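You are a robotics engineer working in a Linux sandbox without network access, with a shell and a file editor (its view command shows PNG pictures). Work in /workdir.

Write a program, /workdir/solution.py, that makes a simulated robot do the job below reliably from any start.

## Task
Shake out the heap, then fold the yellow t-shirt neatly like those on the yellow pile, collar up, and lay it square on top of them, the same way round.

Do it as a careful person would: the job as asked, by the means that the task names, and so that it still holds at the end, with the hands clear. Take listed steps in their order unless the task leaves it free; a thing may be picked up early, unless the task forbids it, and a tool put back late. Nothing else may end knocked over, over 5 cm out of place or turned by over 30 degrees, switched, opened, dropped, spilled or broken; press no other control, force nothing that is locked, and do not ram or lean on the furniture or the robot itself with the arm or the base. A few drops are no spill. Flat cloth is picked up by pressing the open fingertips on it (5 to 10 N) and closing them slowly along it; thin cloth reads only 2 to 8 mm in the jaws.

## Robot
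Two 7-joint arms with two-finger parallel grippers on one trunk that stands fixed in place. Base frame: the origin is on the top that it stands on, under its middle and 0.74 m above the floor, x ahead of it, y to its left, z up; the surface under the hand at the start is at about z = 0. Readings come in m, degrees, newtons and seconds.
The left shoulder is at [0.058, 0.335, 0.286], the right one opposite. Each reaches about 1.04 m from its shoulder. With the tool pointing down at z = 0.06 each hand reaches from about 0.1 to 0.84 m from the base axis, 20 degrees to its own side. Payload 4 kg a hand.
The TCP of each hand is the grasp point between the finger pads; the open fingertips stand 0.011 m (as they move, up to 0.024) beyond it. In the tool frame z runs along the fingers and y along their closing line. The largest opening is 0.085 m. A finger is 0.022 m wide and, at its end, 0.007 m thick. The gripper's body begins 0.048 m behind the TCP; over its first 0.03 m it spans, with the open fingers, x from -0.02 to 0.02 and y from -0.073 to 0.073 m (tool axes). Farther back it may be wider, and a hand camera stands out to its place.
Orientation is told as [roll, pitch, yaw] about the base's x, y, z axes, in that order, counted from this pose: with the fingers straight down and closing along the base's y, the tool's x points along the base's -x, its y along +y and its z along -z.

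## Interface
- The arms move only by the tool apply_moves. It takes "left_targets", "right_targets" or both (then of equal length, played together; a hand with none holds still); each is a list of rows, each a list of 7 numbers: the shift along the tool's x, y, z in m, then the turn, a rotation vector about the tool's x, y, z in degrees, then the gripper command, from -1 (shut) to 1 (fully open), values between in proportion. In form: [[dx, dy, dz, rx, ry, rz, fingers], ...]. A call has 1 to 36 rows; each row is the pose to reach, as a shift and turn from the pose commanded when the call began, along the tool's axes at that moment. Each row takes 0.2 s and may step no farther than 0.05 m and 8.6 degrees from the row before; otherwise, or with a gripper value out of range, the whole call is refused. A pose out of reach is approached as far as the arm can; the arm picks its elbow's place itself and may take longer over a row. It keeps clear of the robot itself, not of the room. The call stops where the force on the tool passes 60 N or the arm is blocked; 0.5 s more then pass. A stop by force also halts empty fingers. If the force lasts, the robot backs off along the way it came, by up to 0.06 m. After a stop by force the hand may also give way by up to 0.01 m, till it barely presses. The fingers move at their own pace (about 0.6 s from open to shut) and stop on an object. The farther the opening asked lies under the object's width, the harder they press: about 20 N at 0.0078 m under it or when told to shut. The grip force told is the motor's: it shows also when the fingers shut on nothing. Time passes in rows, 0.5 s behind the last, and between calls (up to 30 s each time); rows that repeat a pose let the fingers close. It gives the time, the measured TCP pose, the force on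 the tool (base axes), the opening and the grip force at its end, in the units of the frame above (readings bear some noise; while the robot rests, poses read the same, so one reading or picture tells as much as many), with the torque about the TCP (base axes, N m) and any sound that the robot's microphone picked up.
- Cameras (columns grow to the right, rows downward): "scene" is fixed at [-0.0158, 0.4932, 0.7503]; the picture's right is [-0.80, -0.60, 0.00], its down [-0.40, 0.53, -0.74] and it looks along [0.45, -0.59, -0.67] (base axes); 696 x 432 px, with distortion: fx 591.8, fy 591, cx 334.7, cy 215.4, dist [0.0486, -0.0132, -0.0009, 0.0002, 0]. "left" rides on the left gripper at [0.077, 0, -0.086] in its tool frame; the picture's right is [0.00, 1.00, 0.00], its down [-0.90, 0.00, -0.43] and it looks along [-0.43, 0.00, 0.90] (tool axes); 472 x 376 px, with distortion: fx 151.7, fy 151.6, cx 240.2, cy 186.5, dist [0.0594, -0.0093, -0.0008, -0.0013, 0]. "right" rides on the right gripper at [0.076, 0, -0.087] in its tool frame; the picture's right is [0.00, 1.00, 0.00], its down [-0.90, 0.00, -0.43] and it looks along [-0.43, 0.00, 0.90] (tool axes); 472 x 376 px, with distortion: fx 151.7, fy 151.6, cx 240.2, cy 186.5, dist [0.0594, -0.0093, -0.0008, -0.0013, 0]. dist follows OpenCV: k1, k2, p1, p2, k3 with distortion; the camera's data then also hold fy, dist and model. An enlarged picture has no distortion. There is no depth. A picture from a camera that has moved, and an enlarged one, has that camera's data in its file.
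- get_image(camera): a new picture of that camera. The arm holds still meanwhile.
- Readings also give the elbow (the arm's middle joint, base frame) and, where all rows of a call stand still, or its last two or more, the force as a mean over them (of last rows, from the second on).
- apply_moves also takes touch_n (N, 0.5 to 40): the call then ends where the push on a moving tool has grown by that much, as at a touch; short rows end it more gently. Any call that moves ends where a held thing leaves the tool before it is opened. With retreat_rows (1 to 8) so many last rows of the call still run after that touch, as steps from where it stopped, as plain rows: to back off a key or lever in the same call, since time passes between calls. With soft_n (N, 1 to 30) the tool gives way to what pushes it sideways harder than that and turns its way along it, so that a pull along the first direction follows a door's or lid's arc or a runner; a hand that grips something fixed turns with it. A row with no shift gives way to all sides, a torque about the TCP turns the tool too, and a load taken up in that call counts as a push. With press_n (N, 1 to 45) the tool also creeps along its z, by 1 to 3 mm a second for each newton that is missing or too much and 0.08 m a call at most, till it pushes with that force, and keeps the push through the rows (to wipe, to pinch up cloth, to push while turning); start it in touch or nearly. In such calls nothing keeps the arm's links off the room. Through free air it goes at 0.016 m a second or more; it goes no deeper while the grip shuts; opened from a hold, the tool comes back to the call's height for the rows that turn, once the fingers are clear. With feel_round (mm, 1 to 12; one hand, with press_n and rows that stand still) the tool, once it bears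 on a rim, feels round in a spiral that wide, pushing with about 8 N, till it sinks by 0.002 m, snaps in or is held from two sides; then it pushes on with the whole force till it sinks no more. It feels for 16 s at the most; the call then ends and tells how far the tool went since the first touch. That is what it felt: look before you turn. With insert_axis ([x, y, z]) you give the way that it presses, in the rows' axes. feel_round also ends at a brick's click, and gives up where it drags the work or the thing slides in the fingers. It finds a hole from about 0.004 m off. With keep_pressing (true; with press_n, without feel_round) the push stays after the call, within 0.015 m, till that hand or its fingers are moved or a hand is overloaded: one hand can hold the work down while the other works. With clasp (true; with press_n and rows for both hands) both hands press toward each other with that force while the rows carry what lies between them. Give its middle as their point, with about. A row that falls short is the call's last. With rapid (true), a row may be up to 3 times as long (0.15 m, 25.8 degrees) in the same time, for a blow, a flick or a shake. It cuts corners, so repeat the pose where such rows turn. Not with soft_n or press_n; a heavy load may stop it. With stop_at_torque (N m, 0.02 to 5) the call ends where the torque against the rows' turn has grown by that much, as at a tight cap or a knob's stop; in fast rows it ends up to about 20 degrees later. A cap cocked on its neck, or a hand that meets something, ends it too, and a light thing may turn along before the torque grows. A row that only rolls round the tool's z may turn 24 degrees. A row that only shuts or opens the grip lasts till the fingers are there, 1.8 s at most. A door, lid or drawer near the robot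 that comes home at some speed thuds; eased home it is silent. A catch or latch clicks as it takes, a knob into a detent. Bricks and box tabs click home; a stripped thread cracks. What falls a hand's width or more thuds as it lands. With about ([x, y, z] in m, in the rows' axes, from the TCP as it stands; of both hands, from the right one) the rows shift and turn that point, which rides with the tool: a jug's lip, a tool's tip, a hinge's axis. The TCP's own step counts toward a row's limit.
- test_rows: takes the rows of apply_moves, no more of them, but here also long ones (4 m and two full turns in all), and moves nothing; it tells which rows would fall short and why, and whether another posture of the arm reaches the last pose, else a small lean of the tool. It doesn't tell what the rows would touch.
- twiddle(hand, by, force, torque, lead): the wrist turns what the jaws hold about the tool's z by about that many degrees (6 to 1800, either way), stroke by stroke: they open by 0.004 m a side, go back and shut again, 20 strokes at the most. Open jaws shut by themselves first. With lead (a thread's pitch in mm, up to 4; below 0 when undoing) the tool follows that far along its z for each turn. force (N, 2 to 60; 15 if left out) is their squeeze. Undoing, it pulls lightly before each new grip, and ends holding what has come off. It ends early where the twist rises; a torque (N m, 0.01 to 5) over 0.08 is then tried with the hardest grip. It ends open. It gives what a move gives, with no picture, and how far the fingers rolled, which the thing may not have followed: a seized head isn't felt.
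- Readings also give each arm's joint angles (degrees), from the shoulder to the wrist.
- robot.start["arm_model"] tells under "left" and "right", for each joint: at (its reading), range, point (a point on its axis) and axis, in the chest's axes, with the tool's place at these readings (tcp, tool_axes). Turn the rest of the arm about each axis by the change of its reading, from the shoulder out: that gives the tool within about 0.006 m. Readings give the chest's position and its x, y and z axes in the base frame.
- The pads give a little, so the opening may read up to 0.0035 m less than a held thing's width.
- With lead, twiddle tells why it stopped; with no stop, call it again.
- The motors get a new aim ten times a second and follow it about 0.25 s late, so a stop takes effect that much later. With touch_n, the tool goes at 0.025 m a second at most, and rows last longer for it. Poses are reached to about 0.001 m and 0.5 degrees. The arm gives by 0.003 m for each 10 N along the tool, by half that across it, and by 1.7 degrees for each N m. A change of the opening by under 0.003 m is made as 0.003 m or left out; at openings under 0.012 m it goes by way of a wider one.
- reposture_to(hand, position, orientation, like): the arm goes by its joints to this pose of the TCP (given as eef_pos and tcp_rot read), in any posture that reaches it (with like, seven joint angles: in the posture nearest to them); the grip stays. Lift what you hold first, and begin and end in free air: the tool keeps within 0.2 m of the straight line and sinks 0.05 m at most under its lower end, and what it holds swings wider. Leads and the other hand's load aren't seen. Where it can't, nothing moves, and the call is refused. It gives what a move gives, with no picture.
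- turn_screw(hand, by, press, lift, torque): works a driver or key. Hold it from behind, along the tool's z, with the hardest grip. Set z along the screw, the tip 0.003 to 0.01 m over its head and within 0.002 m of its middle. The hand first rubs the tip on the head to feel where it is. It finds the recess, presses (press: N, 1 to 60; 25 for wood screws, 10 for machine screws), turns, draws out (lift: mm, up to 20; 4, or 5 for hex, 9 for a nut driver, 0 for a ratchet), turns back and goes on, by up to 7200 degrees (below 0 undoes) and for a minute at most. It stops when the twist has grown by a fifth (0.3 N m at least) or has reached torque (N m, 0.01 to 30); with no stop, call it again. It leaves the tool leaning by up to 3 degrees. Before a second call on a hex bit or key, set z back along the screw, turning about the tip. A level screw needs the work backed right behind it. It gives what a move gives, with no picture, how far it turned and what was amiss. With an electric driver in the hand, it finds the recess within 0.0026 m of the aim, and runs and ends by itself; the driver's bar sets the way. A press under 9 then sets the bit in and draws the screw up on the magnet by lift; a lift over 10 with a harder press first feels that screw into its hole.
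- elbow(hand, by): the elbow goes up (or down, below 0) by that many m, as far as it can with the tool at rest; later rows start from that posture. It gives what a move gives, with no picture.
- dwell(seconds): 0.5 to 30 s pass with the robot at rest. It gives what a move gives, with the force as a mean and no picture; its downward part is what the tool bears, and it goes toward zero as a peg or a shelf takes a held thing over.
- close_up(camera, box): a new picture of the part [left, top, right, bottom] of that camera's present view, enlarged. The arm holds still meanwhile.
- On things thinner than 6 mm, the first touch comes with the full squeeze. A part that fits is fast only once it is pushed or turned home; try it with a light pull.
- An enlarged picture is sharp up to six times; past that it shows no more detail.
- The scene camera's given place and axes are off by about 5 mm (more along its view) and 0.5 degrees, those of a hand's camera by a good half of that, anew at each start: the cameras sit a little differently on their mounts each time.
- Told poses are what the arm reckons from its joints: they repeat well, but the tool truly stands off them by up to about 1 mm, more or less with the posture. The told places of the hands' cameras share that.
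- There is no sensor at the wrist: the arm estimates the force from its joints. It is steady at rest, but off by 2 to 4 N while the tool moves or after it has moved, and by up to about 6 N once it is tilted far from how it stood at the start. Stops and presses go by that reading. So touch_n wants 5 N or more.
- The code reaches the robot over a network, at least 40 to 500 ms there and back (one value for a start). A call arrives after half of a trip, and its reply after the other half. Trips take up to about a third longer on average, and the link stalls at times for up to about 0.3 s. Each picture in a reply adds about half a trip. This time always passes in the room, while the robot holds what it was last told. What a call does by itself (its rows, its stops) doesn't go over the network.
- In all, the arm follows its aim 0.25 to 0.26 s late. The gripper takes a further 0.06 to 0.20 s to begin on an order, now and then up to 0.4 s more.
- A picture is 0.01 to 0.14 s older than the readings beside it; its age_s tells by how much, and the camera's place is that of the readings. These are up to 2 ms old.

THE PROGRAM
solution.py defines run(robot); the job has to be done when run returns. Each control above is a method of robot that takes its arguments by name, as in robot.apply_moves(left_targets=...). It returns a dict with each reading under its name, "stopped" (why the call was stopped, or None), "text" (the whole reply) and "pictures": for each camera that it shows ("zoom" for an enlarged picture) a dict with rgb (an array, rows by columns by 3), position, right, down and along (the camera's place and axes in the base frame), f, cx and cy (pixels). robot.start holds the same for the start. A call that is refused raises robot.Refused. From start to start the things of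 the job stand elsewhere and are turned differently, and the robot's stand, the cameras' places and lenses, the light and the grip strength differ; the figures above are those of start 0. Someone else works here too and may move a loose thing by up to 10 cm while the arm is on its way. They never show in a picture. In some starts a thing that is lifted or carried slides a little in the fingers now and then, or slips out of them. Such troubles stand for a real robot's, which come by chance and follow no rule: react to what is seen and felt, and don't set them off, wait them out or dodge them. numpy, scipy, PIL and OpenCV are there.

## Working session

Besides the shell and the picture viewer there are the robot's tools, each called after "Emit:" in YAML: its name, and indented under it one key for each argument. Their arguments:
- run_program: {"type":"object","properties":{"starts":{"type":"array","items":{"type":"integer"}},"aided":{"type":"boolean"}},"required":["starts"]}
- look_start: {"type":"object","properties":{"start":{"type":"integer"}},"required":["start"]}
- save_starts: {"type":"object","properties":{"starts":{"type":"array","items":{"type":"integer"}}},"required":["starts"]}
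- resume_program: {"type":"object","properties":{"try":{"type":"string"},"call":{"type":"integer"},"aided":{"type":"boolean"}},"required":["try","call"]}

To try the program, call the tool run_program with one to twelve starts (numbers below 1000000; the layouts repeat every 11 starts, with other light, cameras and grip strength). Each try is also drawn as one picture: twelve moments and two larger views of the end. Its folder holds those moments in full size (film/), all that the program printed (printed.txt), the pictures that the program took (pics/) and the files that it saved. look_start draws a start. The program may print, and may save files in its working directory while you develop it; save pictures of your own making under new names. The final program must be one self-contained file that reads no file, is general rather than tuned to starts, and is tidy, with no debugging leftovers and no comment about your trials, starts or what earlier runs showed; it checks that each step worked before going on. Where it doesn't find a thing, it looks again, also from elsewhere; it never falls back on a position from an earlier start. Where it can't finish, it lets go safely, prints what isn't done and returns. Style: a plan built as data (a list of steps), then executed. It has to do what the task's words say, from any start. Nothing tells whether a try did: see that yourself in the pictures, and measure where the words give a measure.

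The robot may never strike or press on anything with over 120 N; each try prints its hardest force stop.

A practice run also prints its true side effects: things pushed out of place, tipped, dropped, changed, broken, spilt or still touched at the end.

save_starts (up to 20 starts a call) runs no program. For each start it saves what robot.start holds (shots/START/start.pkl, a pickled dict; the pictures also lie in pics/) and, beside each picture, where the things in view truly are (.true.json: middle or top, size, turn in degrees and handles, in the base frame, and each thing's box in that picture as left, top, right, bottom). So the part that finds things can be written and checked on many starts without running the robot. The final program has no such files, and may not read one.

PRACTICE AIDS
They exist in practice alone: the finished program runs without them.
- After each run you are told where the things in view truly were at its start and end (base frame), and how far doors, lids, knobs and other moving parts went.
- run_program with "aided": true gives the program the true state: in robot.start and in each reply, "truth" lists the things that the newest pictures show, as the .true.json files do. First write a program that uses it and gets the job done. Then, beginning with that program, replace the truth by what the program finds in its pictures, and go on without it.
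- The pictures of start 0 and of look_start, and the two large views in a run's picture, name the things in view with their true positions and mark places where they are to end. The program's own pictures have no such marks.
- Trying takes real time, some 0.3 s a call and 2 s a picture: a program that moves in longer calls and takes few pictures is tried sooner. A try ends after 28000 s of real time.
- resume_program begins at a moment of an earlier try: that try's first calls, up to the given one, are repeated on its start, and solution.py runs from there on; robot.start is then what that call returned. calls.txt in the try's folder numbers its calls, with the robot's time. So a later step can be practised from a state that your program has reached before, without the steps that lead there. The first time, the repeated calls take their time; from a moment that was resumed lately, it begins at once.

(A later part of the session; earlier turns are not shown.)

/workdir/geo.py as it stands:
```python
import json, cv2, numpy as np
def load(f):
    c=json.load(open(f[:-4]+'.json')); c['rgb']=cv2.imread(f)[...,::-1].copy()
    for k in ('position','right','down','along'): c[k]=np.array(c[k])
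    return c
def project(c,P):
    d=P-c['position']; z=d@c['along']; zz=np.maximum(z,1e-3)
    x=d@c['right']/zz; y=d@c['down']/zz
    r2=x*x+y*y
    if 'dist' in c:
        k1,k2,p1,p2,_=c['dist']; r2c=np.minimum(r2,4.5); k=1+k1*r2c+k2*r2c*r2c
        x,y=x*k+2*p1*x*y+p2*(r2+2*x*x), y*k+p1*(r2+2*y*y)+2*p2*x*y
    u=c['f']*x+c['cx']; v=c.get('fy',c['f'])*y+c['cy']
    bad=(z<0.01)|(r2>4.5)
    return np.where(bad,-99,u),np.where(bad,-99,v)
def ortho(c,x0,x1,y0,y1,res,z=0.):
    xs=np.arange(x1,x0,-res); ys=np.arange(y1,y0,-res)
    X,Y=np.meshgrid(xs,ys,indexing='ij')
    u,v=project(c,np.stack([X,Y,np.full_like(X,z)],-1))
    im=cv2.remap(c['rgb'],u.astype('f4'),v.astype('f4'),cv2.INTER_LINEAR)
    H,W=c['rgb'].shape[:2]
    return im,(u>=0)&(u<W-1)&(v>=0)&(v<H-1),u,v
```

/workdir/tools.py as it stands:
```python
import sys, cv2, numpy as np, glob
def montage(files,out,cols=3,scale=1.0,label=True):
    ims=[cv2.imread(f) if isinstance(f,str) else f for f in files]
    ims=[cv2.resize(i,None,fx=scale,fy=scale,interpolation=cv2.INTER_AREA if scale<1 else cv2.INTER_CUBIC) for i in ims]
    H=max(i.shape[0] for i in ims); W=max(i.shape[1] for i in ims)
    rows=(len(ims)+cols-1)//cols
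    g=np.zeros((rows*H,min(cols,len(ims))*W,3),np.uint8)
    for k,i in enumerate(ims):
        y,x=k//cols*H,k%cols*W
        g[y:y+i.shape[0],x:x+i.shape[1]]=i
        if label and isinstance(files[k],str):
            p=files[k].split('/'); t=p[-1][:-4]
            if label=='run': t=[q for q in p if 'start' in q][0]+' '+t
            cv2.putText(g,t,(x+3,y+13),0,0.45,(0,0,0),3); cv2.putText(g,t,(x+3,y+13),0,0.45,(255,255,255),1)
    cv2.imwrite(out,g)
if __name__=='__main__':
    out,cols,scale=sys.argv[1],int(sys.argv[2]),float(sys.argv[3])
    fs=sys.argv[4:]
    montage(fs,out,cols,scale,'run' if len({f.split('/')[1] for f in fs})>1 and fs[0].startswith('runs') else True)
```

View /workdir/tmp/m.png

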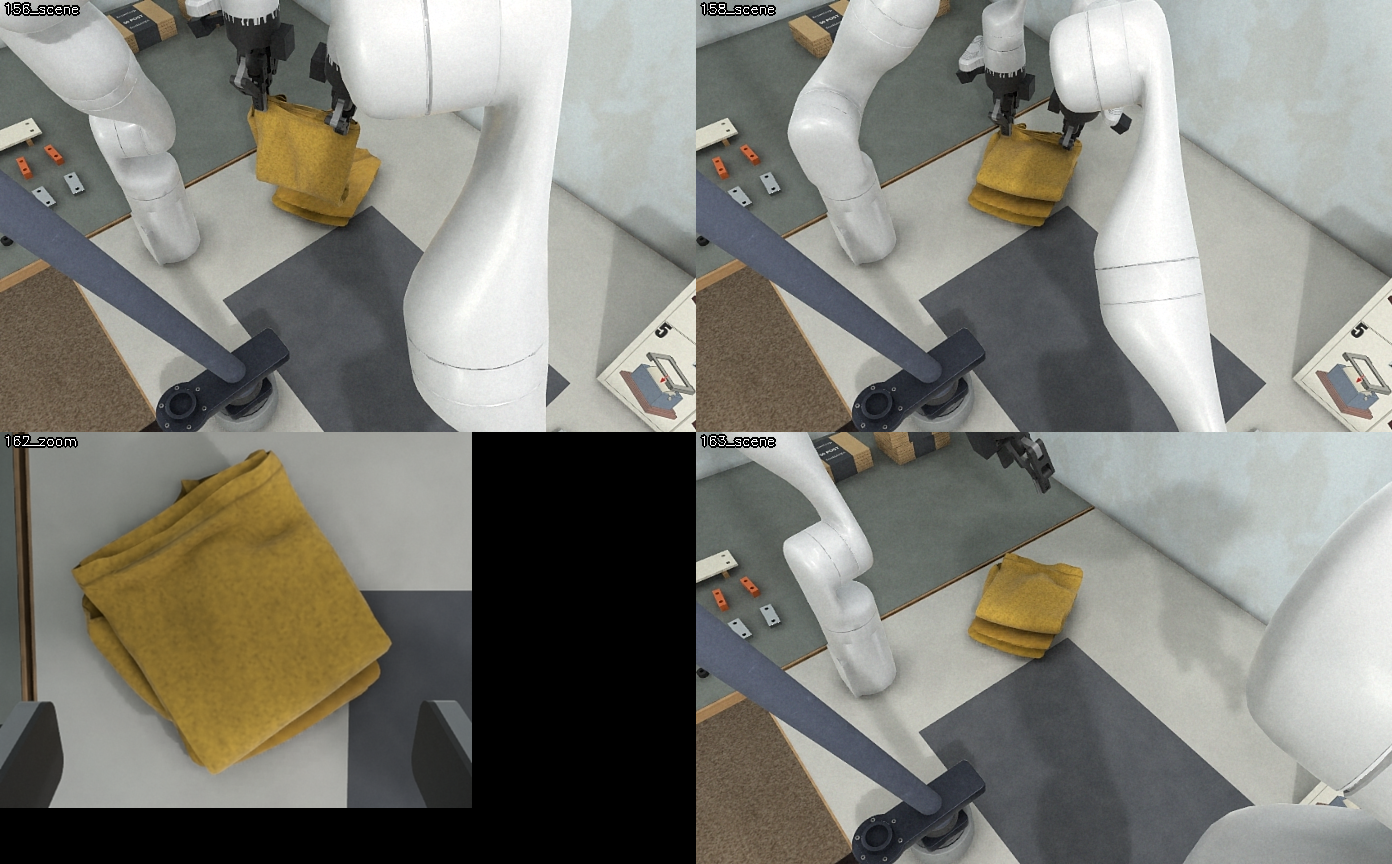

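```bash
cd /workdir
ls runs/005_start*/pics | grep -v json | tr '\n' ' '; python3 - <<'E'
import pickle
s=pickle.load(open('/workdir/shots/7/start.pkl','rb'))
print(s.keys())
for j in s['arm_model']['left']['joints'] if 'joints' in s['arm_model']['left'] else s['arm_model']['left'].items(): print(j)
print({k:v for k,v in s['arm_model']['left'].items() if k!='joints'})
E
python3 tools.py tmp/m.png 5 0.7 $(for d in runs/005_*; do ls $d/pics/*.png | grep -v scene | tail -4; done | grep zoom)
```

```text
runs/005_start10/pics: 000_left.png 000_right.png 000_scene.png 008_left.png 009_scene.png 013_left.png 014_scene.png 022_right.png 023_scene.png 026_right.png 027_scene.png 032_left.png 033_scene.png 047_left.png 048_scene.png 054_zoom.png  runs/005_start18/pics: 000_left.png 000_right.png 000_scene.png 008_left.png 009_scene.png 013_left.png 014_scene.png 022_right.png 023_scene.png 027_right.png 028_scene.png 033_left.png 034_scene.png 041_left.png 042_scene.png 047_zoom.png  runs/005_start19/pics: 000_left.png 000_right.png 000_scene.png 008_left.png 009_scene.png 013_left.png 014_scene.png 022_right.png 023_scene.png 027_right.png 028_scene.png 033_left.png 034_scene.png 037_left.png 038_scene.png 043_zoom.png  runs/005_start21/pics: 000_left.png 000_right.png 000_scene.png 009_left.png 010_scene.png 014_left.png 015_scene.png 023_right.png 024_scene.png 028_right.png 029_scene.png 034_left.png 035_scene.png 050_left.png 051_scene.png 056_zoom.png  runs/005_start7/pics: 000_left.png 000_right.png 000_scene.png 008_left.png 009_scene.png 013_left.png 014_scene.png 022_right.png 023_scene.png 027_right.png 028_scene.png 033_left.png 034_scene.png 038_left.png 039_scene.png 044_zoom.png  runs/005_start8/pics: 000_left.png 000_right.png 000_scene.png 008_left.png 009_scene.png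 013_left.png 014_scene.png 022_right.png 023_scene.png 027_right.png 028_scene.png 033_left.png 034_scene.png 037_left.png 038_scene.png 043_zoom.png dict_keys(['stopped', 'text', 'time_s', 'left_eef_pos', 'left_tcp_rot', 'left_wrist_force', 'left_wrist_torque', 'left_gripper_width', 'left_grasp_force', 'left_joint angles', 'left_elbow', 'right_eef_pos', 'right_tcp_rot', 'right_wrist_force', 'right_wrist_torque', 'right_gripper_width', 'right_grasp_force', 'right_joint angles', 'right_elbow', 'chest position', 'chest axes', 'pictures', 'arm_model'])
('at', [-14.07, 8.27, -35.16, 94.19, 4.86, 79.03, 158.32])
('range', [[-175.0, 175.0], [-126.0, 126.0], [-175.0, 175.0], [2.0, 145.0], [-175.0, 175.0], [-117.0, 117.0], [-175.0, 175.0]])
('point', [[0.06, 0.33, -0.1283], [0.0587, 0.3352, 0.0], [0.0865, 0.3488, 0.2082], [0.1136, 0.3502, 0.417], [0.3014, 0.2685, 0.378], [0.398, 0.2298, 0.3579], [0.398, 0.2297, 0.1904]])
('axis', [[0.0, 0.0, -1.0], [-0.2431, 0.97, 0.0], [0.1395, 0.035, 0.9896], [0.354, 0.9316, -0.0828], [0.9121, -0.3635, -0.1896], [0.3703, 0.9289, 0.0004], [0.0008, 0.0002, -1.0]])
('slides', [False, False, False, False, False, False, False])
('tcp', [0.3982, 0.2297, 0.0484])
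('tool_axes', [[-1.0, 0.001, -0.0008], [0.001, 1.0, 0.0002], [0.0008, 0.0002, -1.0]])
{'at': [-14.07, 8.27, -35.16, 94.19, 4.86, 79.03, 158.32], 'range': [[-175.0, 175.0], [-126.0, 126.0], [-175.0, 175.0], [2.0, 145.0], [-175.0, 175.0], [-117.0, 117.0], [-175.0, 175.0]], 'point': [[0.06, 0.33, -0.1283], [0.0587, 0.3352, 0.0], [0.0865, 0.3488, 0.2082], [0.1136, 0.3502, 0.417], [0.3014, 0.2685, 0.378], [0.398, 0.2298, 0.3579], [0.398, 0.2297, 0.1904]], 'axis': [[0.0, 0.0, -1.0], [-0.2431, 0.97, 0.0], [0.1395, 0.035, 0.9896], [0.354, 0.9316, -0.0828], [0.9121, -0.3635, -0.1896], [0.3703, 0.9289, 0.0004], [0.0008, 0.0002, -1.0]], 'slides': [False, False, False, False, False, False, False], 'tcp': [0.3982, 0.2297, 0.0484], 'tool_axes': [[-1.0, 0.001, -0.0008], [0.001, 1.0, 0.0002], [0.0008, 0.0002, -1.0]]}
```

View /workdir/tmp/m.png

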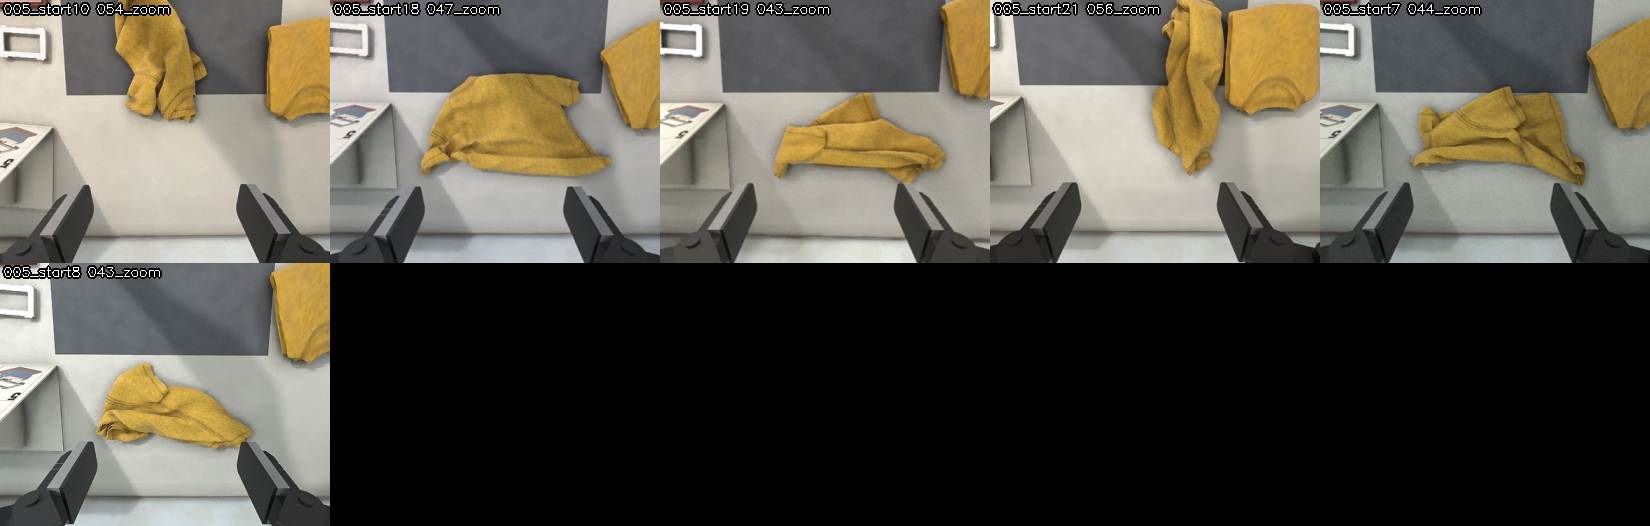

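```bash
cd /workdir && ls runs/004_start1/pics | grep -v json | tr '\n' ' '; python3 tools.py tmp/m.png 4 0.9 $(ls runs/004_start1/pics/*.png | grep -v scene | head -8) $(ls runs/004_start2/pics/*.png | grep -v scene | sed -n 3,10p)
```

```text
000_left.png 000_right.png 000_scene.png 002_left.png 003_right.png 004_scene.png 006_left.png 007_right.png 010_left.png 011_right.png 013_left.png 014_right.png 
```

View /workdir/tmp/m.png

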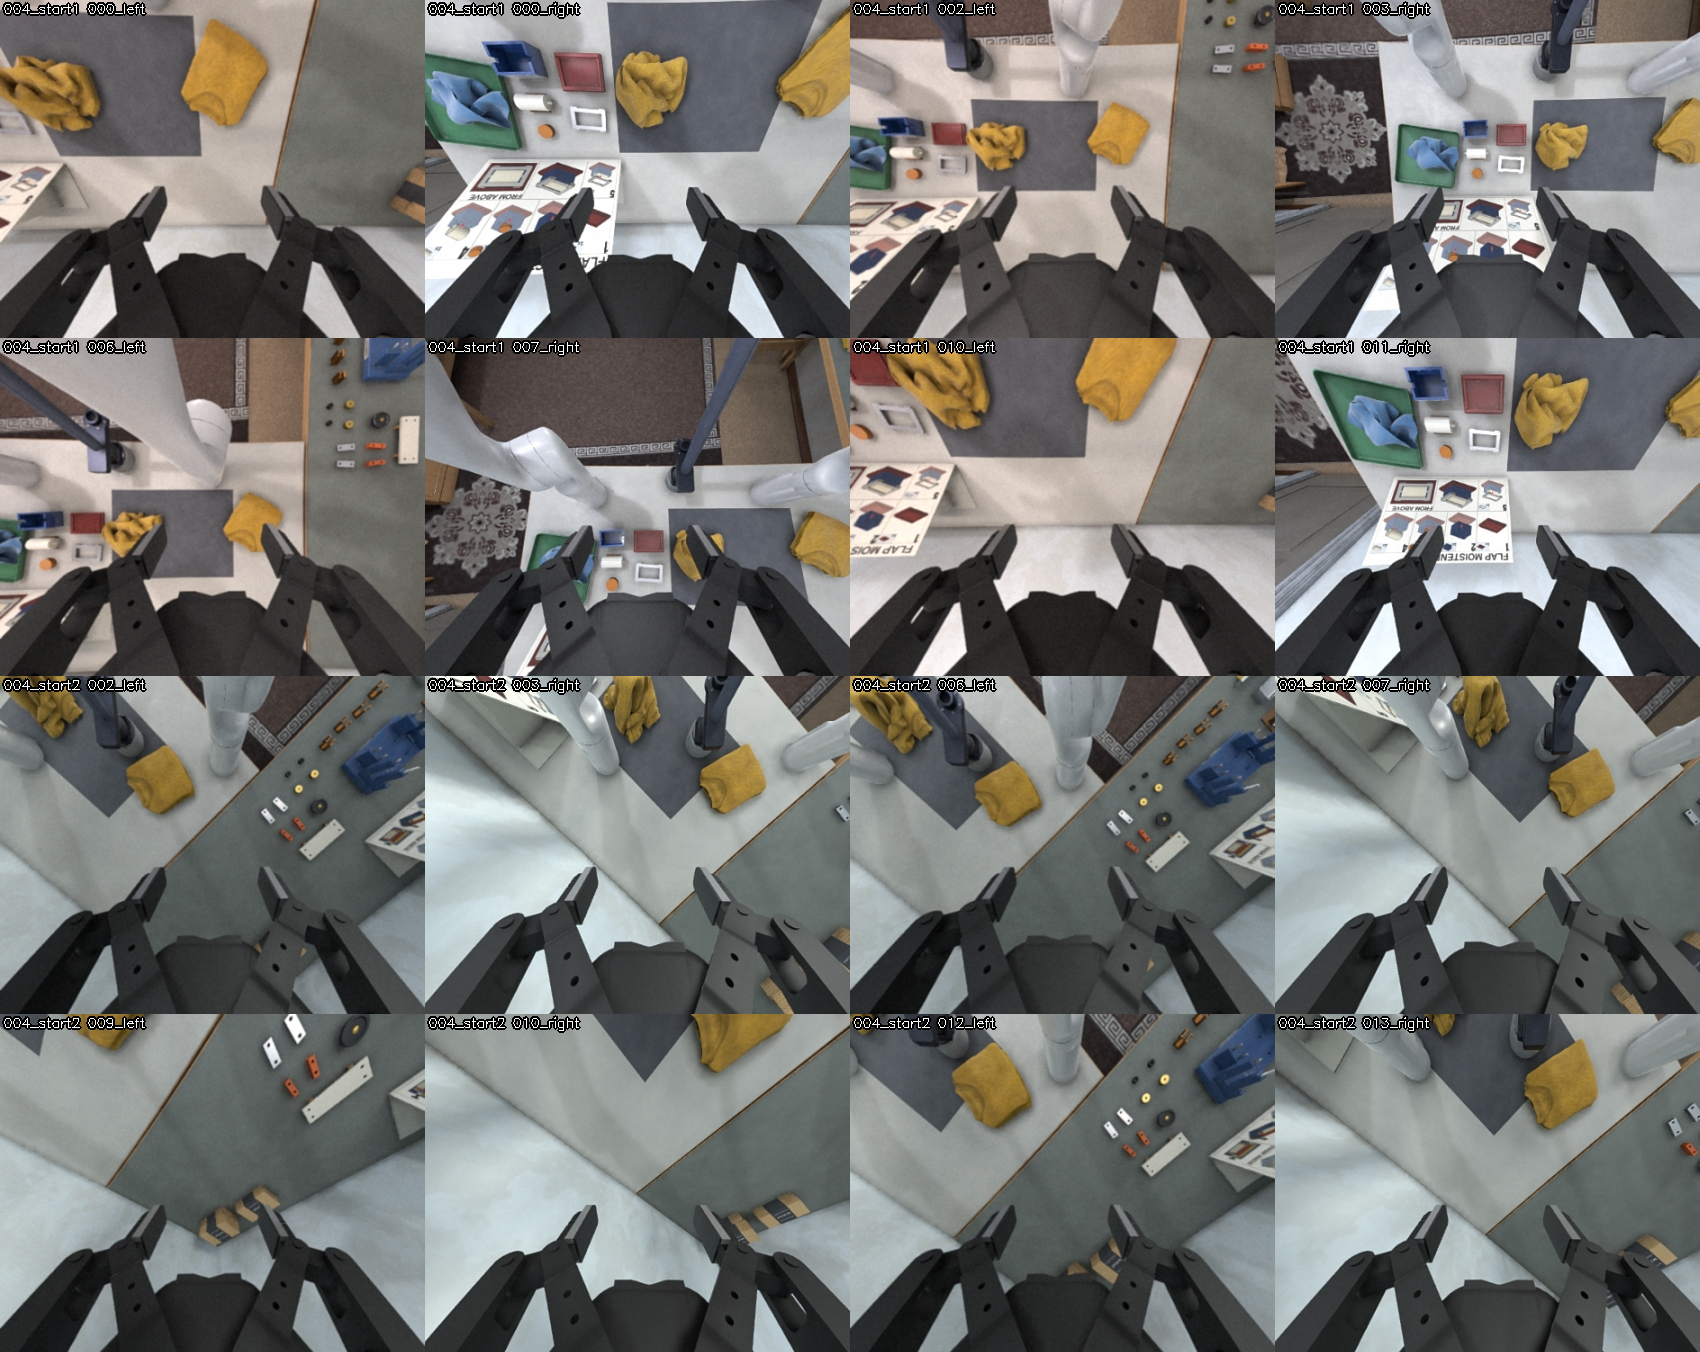

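```bash
cd /workdir && cat > t_map.py <<'E'
import sys,glob,cv2,numpy as np
from geo import *
from tools import montage
outs=[]
for k,names in ((1,('002_left','003_right')),(2,('002_left','003_right')),(3,None),(7,None)):
    fs=sorted(glob.glob(f'runs/004_start{k}/pics/*.png')); fs=[f for f in fs if 'scene' not in f][2:4]
    cs=[load(f) for f in fs]; print([np.round(c['position'],2) for c in cs])
    ims=[ortho(c,-0.35,0.95,-0.7,0.8,0.004) for c in cs]
    bp=[]
    for im,ok,u,v in ims:
        g=np.log(im.astype('f4').mean(2)+5); bp.append(cv2.GaussianBlur(g,(0,0),1.5)-cv2.GaussianBlur(g,(0,0),5))
    B=lambda a:cv2.GaussianBlur(a,(0,0),6)
    ncc=B(bp[0]*bp[1])/np.sqrt(B(bp[0]**2)*B(bp[1]**2)+1e-12)
    outs+=[ims[0][0][...,::-1],ims[1][0][...,::-1],cv2.cvtColor(np.clip(128+bp[0]*4000,0,255).astype('u1'),cv2.COLOR_GRAY2BGR),cv2.applyColorMap(np.clip(128+ncc*127,0,255).astype('u1'),cv2.COLORMAP_JET)]
montage(outs,'tmp/m.png',4,1.05)
E
python3 t_map.py
```

```text
[array([0.31, 0.3 , 0.53]), array([ 0.31, -0.2 ,  0.53])]
[array([0.31, 0.3 , 0.53]), array([ 0.31, -0.2 ,  0.53])]
[array([0.31, 0.3 , 0.53]), array([ 0.31, -0.2 ,  0.53])]
[array([0.31, 0.3 , 0.53]), array([ 0.31, -0.2 ,  0.53])]
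```

View /workdir/tmp/m.png

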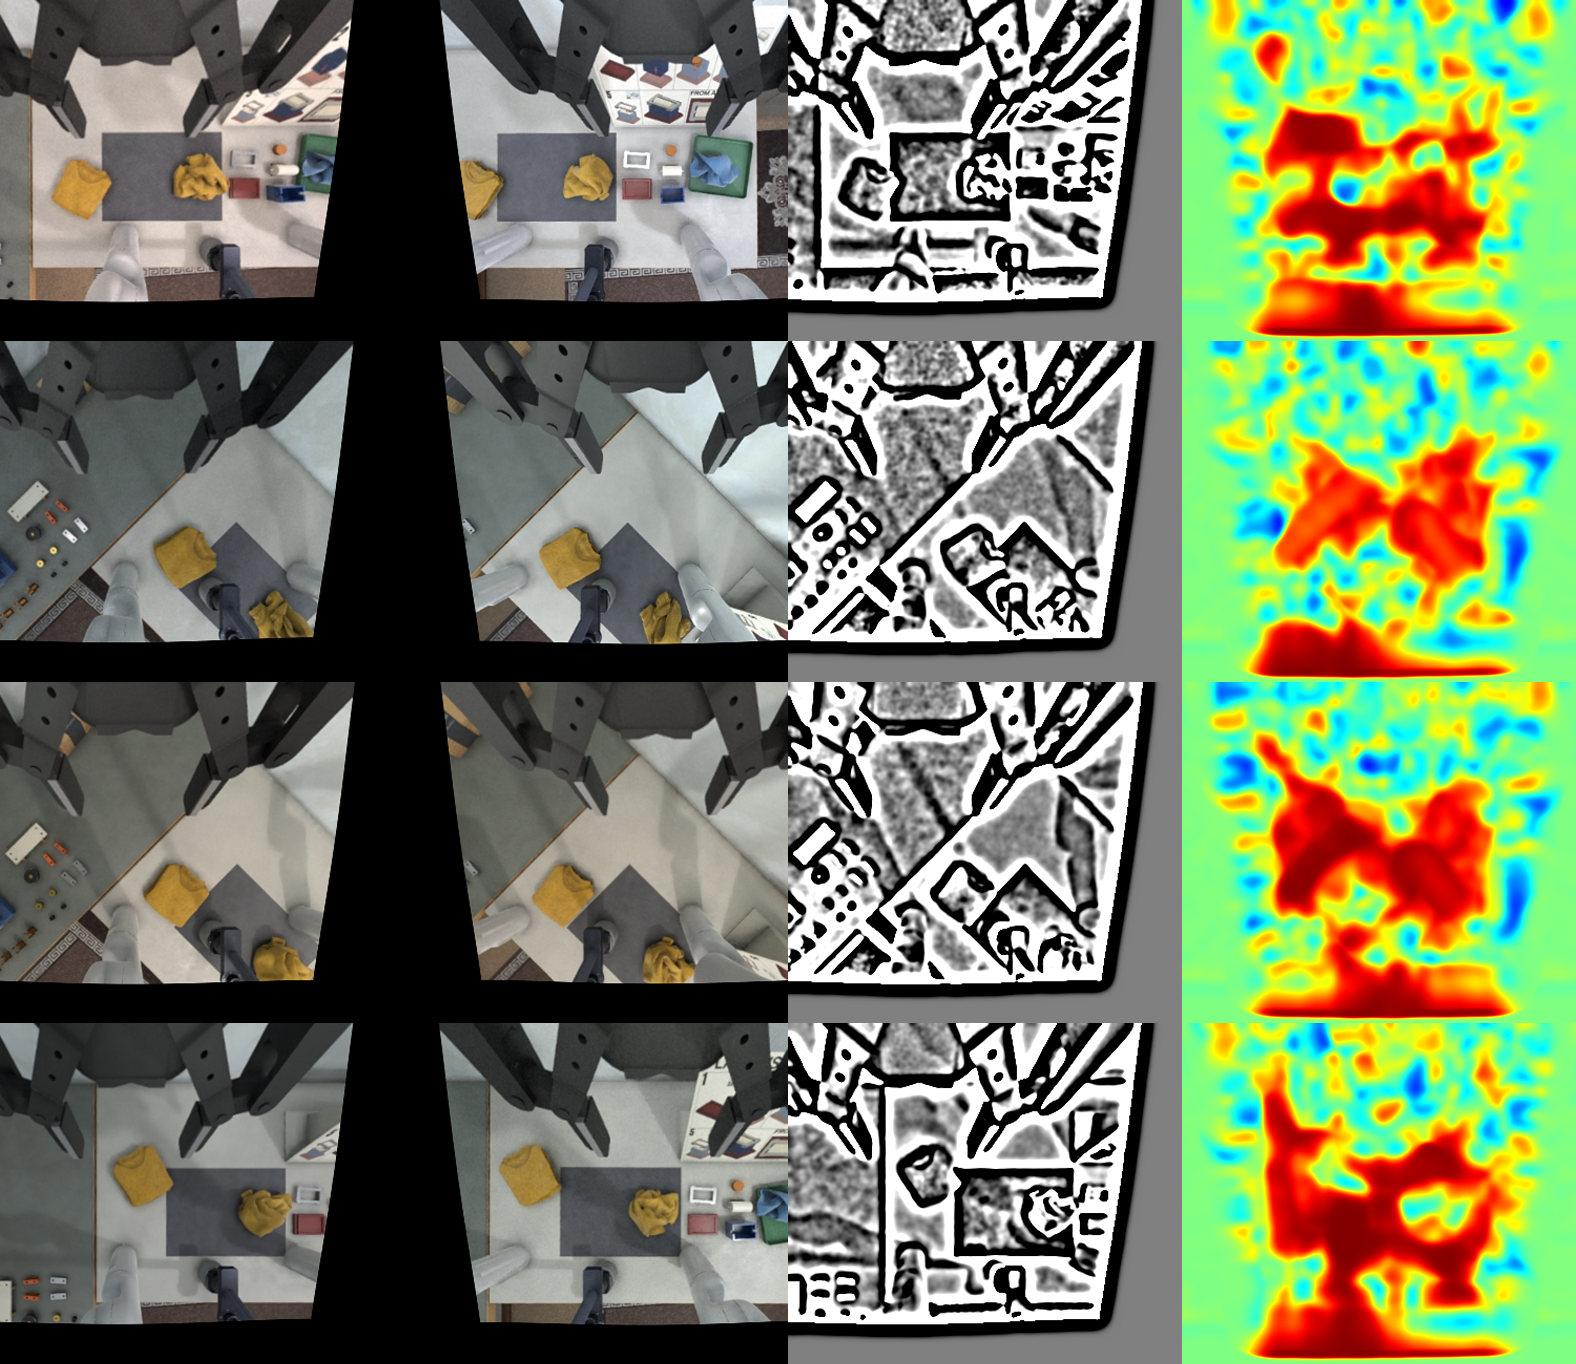

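```bash
cd /workdir && ls runs/011_start7; python3 - <<'E'
import pickle,numpy as np,cv2
from geo import *
for k in range(11):
    s=pickle.load(open(f'shots/{k}/start.pkl','rb'))
    print(k,s['left_eef_pos'],s['left_tcp_rot'],round(s['left_joint angles'][6]),s['right_eef_pos'],s['right_tcp_rot'],round(s['right_joint angles'][6]),np.round(s['pictures']['scene']['position'],2))
def ray(c,u,v):
    d=c['along']+c['right']*(u-c['cx'])/c['f']+c['down']*(v-c['cy'])/c['f']; return d/np.linalg.norm(d)
pl=[]
for k,pts in ((0,((455,303),(555,218))),(3,((335,515-346),(372,355-346))),(6,((735-557,650-346),(560-557,520-346))),(2,((1382-1114,240),(1352-1114,5)))):
    c=load(f'shots/{k}/pics/000_scene.png'); a,b=[ray(c,u/0.8,v/0.8) for u,v in pts]; n=np.cross(a,b); n/=np.linalg.norm(n); pl.append((n,n@c['position']))
for z in (0.08,0.2,0.3,0.5,0.7):
    A=np.array([n[:2] for n,d in pl]); b=np.array([d-n[2]*z for n,d in pl]); x=np.linalg.lstsq(A,b,rcond=None); print(z,x[0],A@x[0]-b)
E
grep -h -A3 rapid runs/011_start7/log.txt | cut -c1-200 | head
```

```text
calls.txt
film
film.png
log.txt
pics
printed.txt
solution.py
0 [0.4903, 0.2328, 0.319] [0.0, 0.0, -0.1] 140 [0.4346, -0.1503, 0.265] [0.0, 0.0, -0.1] 141 [-0.02  0.49  0.75]
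1 [0.3592, 0.4675, 0.3562] [0.0, 0.0, -0.1] -154 [0.3748, 0.03, 0.3477] [0.0, 0.0, 0.0] 132 [0.64 0.02 0.79]
2 [0.4566, -0.06, 0.3663] [-0.1, -0.2, -0.1] 135 [0.2701, -0.3728, 0.2731] [-0.2, -0.1, 0.2] -144 [-0.39 -0.05  0.81]
3 [0.457, -0.0516, 0.3752] [0.0, 0.0, 0.0] 136 [0.2967, -0.3514, 0.2887] [-0.1, 0.0, 0.0] 138 [0.66 0.13 0.78]
4 [0.4399, 0.1349, 0.2688] [0.0, 0.0, 0.0] 140 [0.4834, -0.2478, 0.2695] [0.0, 0.0, 0.1] 139 [-0.08 -0.46  0.73]
5 [0.3568, 0.1188, 0.3705] [0.0, 0.0, 0.0] 142 [0.354, -0.1249, 0.3685] [0.0, 0.0, 0.1] 141 [ 0.62 -0.01  0.81]
6 [0.4708, 0.2712, 0.2672] [0.0, 0.0, 0.0] 163 [0.4506, -0.0908, 0.3124] [0.0, 0.0, 0.0] 141 [-0.09 -0.32  0.83]
7 [0.3981, 0.2293, 0.3341] [0.0, 0.0, -0.1] 158 [0.3664, -0.0851, 0.3696] [0.0, 0.0, 0.0] 138 [-0.09 -0.33  0.82]
8 [0.397, 0.2325, 0.367] [0.0, 0.0, -0.1] 158 [0.3716, -0.0567, 0.3441] [0.0, 0.0, 0.0] 136 [-0.19 -0.32  0.8 ]
9 [0.4086, 0.6071, 0.2928] [0.0, 0.0, 0.0] -139 [0.3758, 0.0017, 0.3033] [0.0, 0.0, 0.1] 133 [ 0.59 -0.2   0.72]
10 [0.3609, 0.2857, 0.3307] [0.0, -0.1, 0.0] 131 [0.5362, -0.0893, 0.2682] [0.0, 0.0, -0.1] 142 [ 0.5  -0.52  0.65]
0.08 [ 0.00851301 -0.01109098] [-8.03726217e-05  1.16907105e-03 -1.53820902e-04  1.12752424e-03]
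0.2 [-0.01960453 -0.00814888] [-8.56411218e-04  3.96841081e-04 -7.81674349e-04 -5.08062849e-06]
0.3 [-0.04303582 -0.00569713] [-0.00150311 -0.00024668 -0.00130489 -0.00094892]
0.5 [-0.08989838 -0.00079363] [-0.00279651 -0.00153373 -0.00235131 -0.00283659]
0.7 [-0.13676095  0.00410987] [-0.00408991 -0.00282078 -0.00339773 -0.00472427]
  rows 8 {'rapid': True} t 119.1  l [0.343 0.061 0.3  ] yaw 135 err 0.001 F[0.9, -1.6, 2.7] w 0.0847 J[100, 30, 88, 96, -30, 84, 37] e0.65 | r [ 0.35 -0.2   0.3 ] yaw 270 err 0.001 F[0.7, 0.1, 0.2] w 
  rows 7  t 122.0  l [0.352 0.046 0.03 ] yaw 135 err 0.002 F[-0.6, -1.4, 2.4] w 0.0401 J[83, 53, 61, 116, -62, 52, 58] e0.54 | r [ 0.409 -0.28   0.03 ] yaw 270 err 0.000 F[-0.7, -0.3, 1.0] w 0.0405 J[
  rows 11 {'press_n': 7} t 130.7  l [0.353 0.046 0.026] yaw 135 err 0.004 F[1.1, 0.0, 6.8] w 0.0031 J[83, 53, 60, 116, -62, 52, 58] e0.53 | r [ 0.412 -0.281  0.027] yaw 270 err 0.004 F[0.8, -0.7, 6.8]
  rows 10  t 133.5  l [0.331 0.171 0.417] yaw 135 err 0.003 F[0.1, -0.4, -2.2] w 0.0031 J[136, 30, 137, 101, -20, 82, 47] e0.65 | r [ 0.329 -0.21   0.417] yaw 225 err 0.003 F[0.1, -0.1, -0.7] w 0.0031
--
  rows 5 {'rapid': True} t 141.1  l [0.331 0.202 0.417] yaw 135 err 0.001 F[1.1, -2.6, 0.3] w 0.0031 J[135, 30, 143, 103, -21, 82, 54] e0.65 | r [ 0.329 -0.242  0.416] yaw 225 err 0.001 F[0.0, 2.8, 0.
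  truth [[0.3, 0.117, 0.133], [0.325, -0.143, 0.143], [0.327, -0.25, 0.396], [0.326, 0.213, 0.4]] [0.322, -0.022, 0.349] 0.21 0.415
  rows 14  t 145.1  l [0.579 0.195 0.03 ] yaw 135 err 0.004 F[-2.5, -2.7, 3.4] w 0.0031 J[46, 54, 50, 99, -57, 44, 75] e0.53 | r [ 0.582 -0.234  0.031] yaw 225 err 0.003 F[-1.5, 0.7, 0.7] w 0.0031 J[1
  rows 5  t 147.3  l [0.58  0.195 0.11 ] yaw 135 err 0.000 F[0.6, -0.2, -0.7] w 0.0354 J[49, 47, 57, 96, -48, 52, 69] e0.57 | r [ 0.582 -0.234  0.112] yaw 225 err 0.000 F[-0.3, 0.0, -0.3] w 0.0354 J[2
--
```

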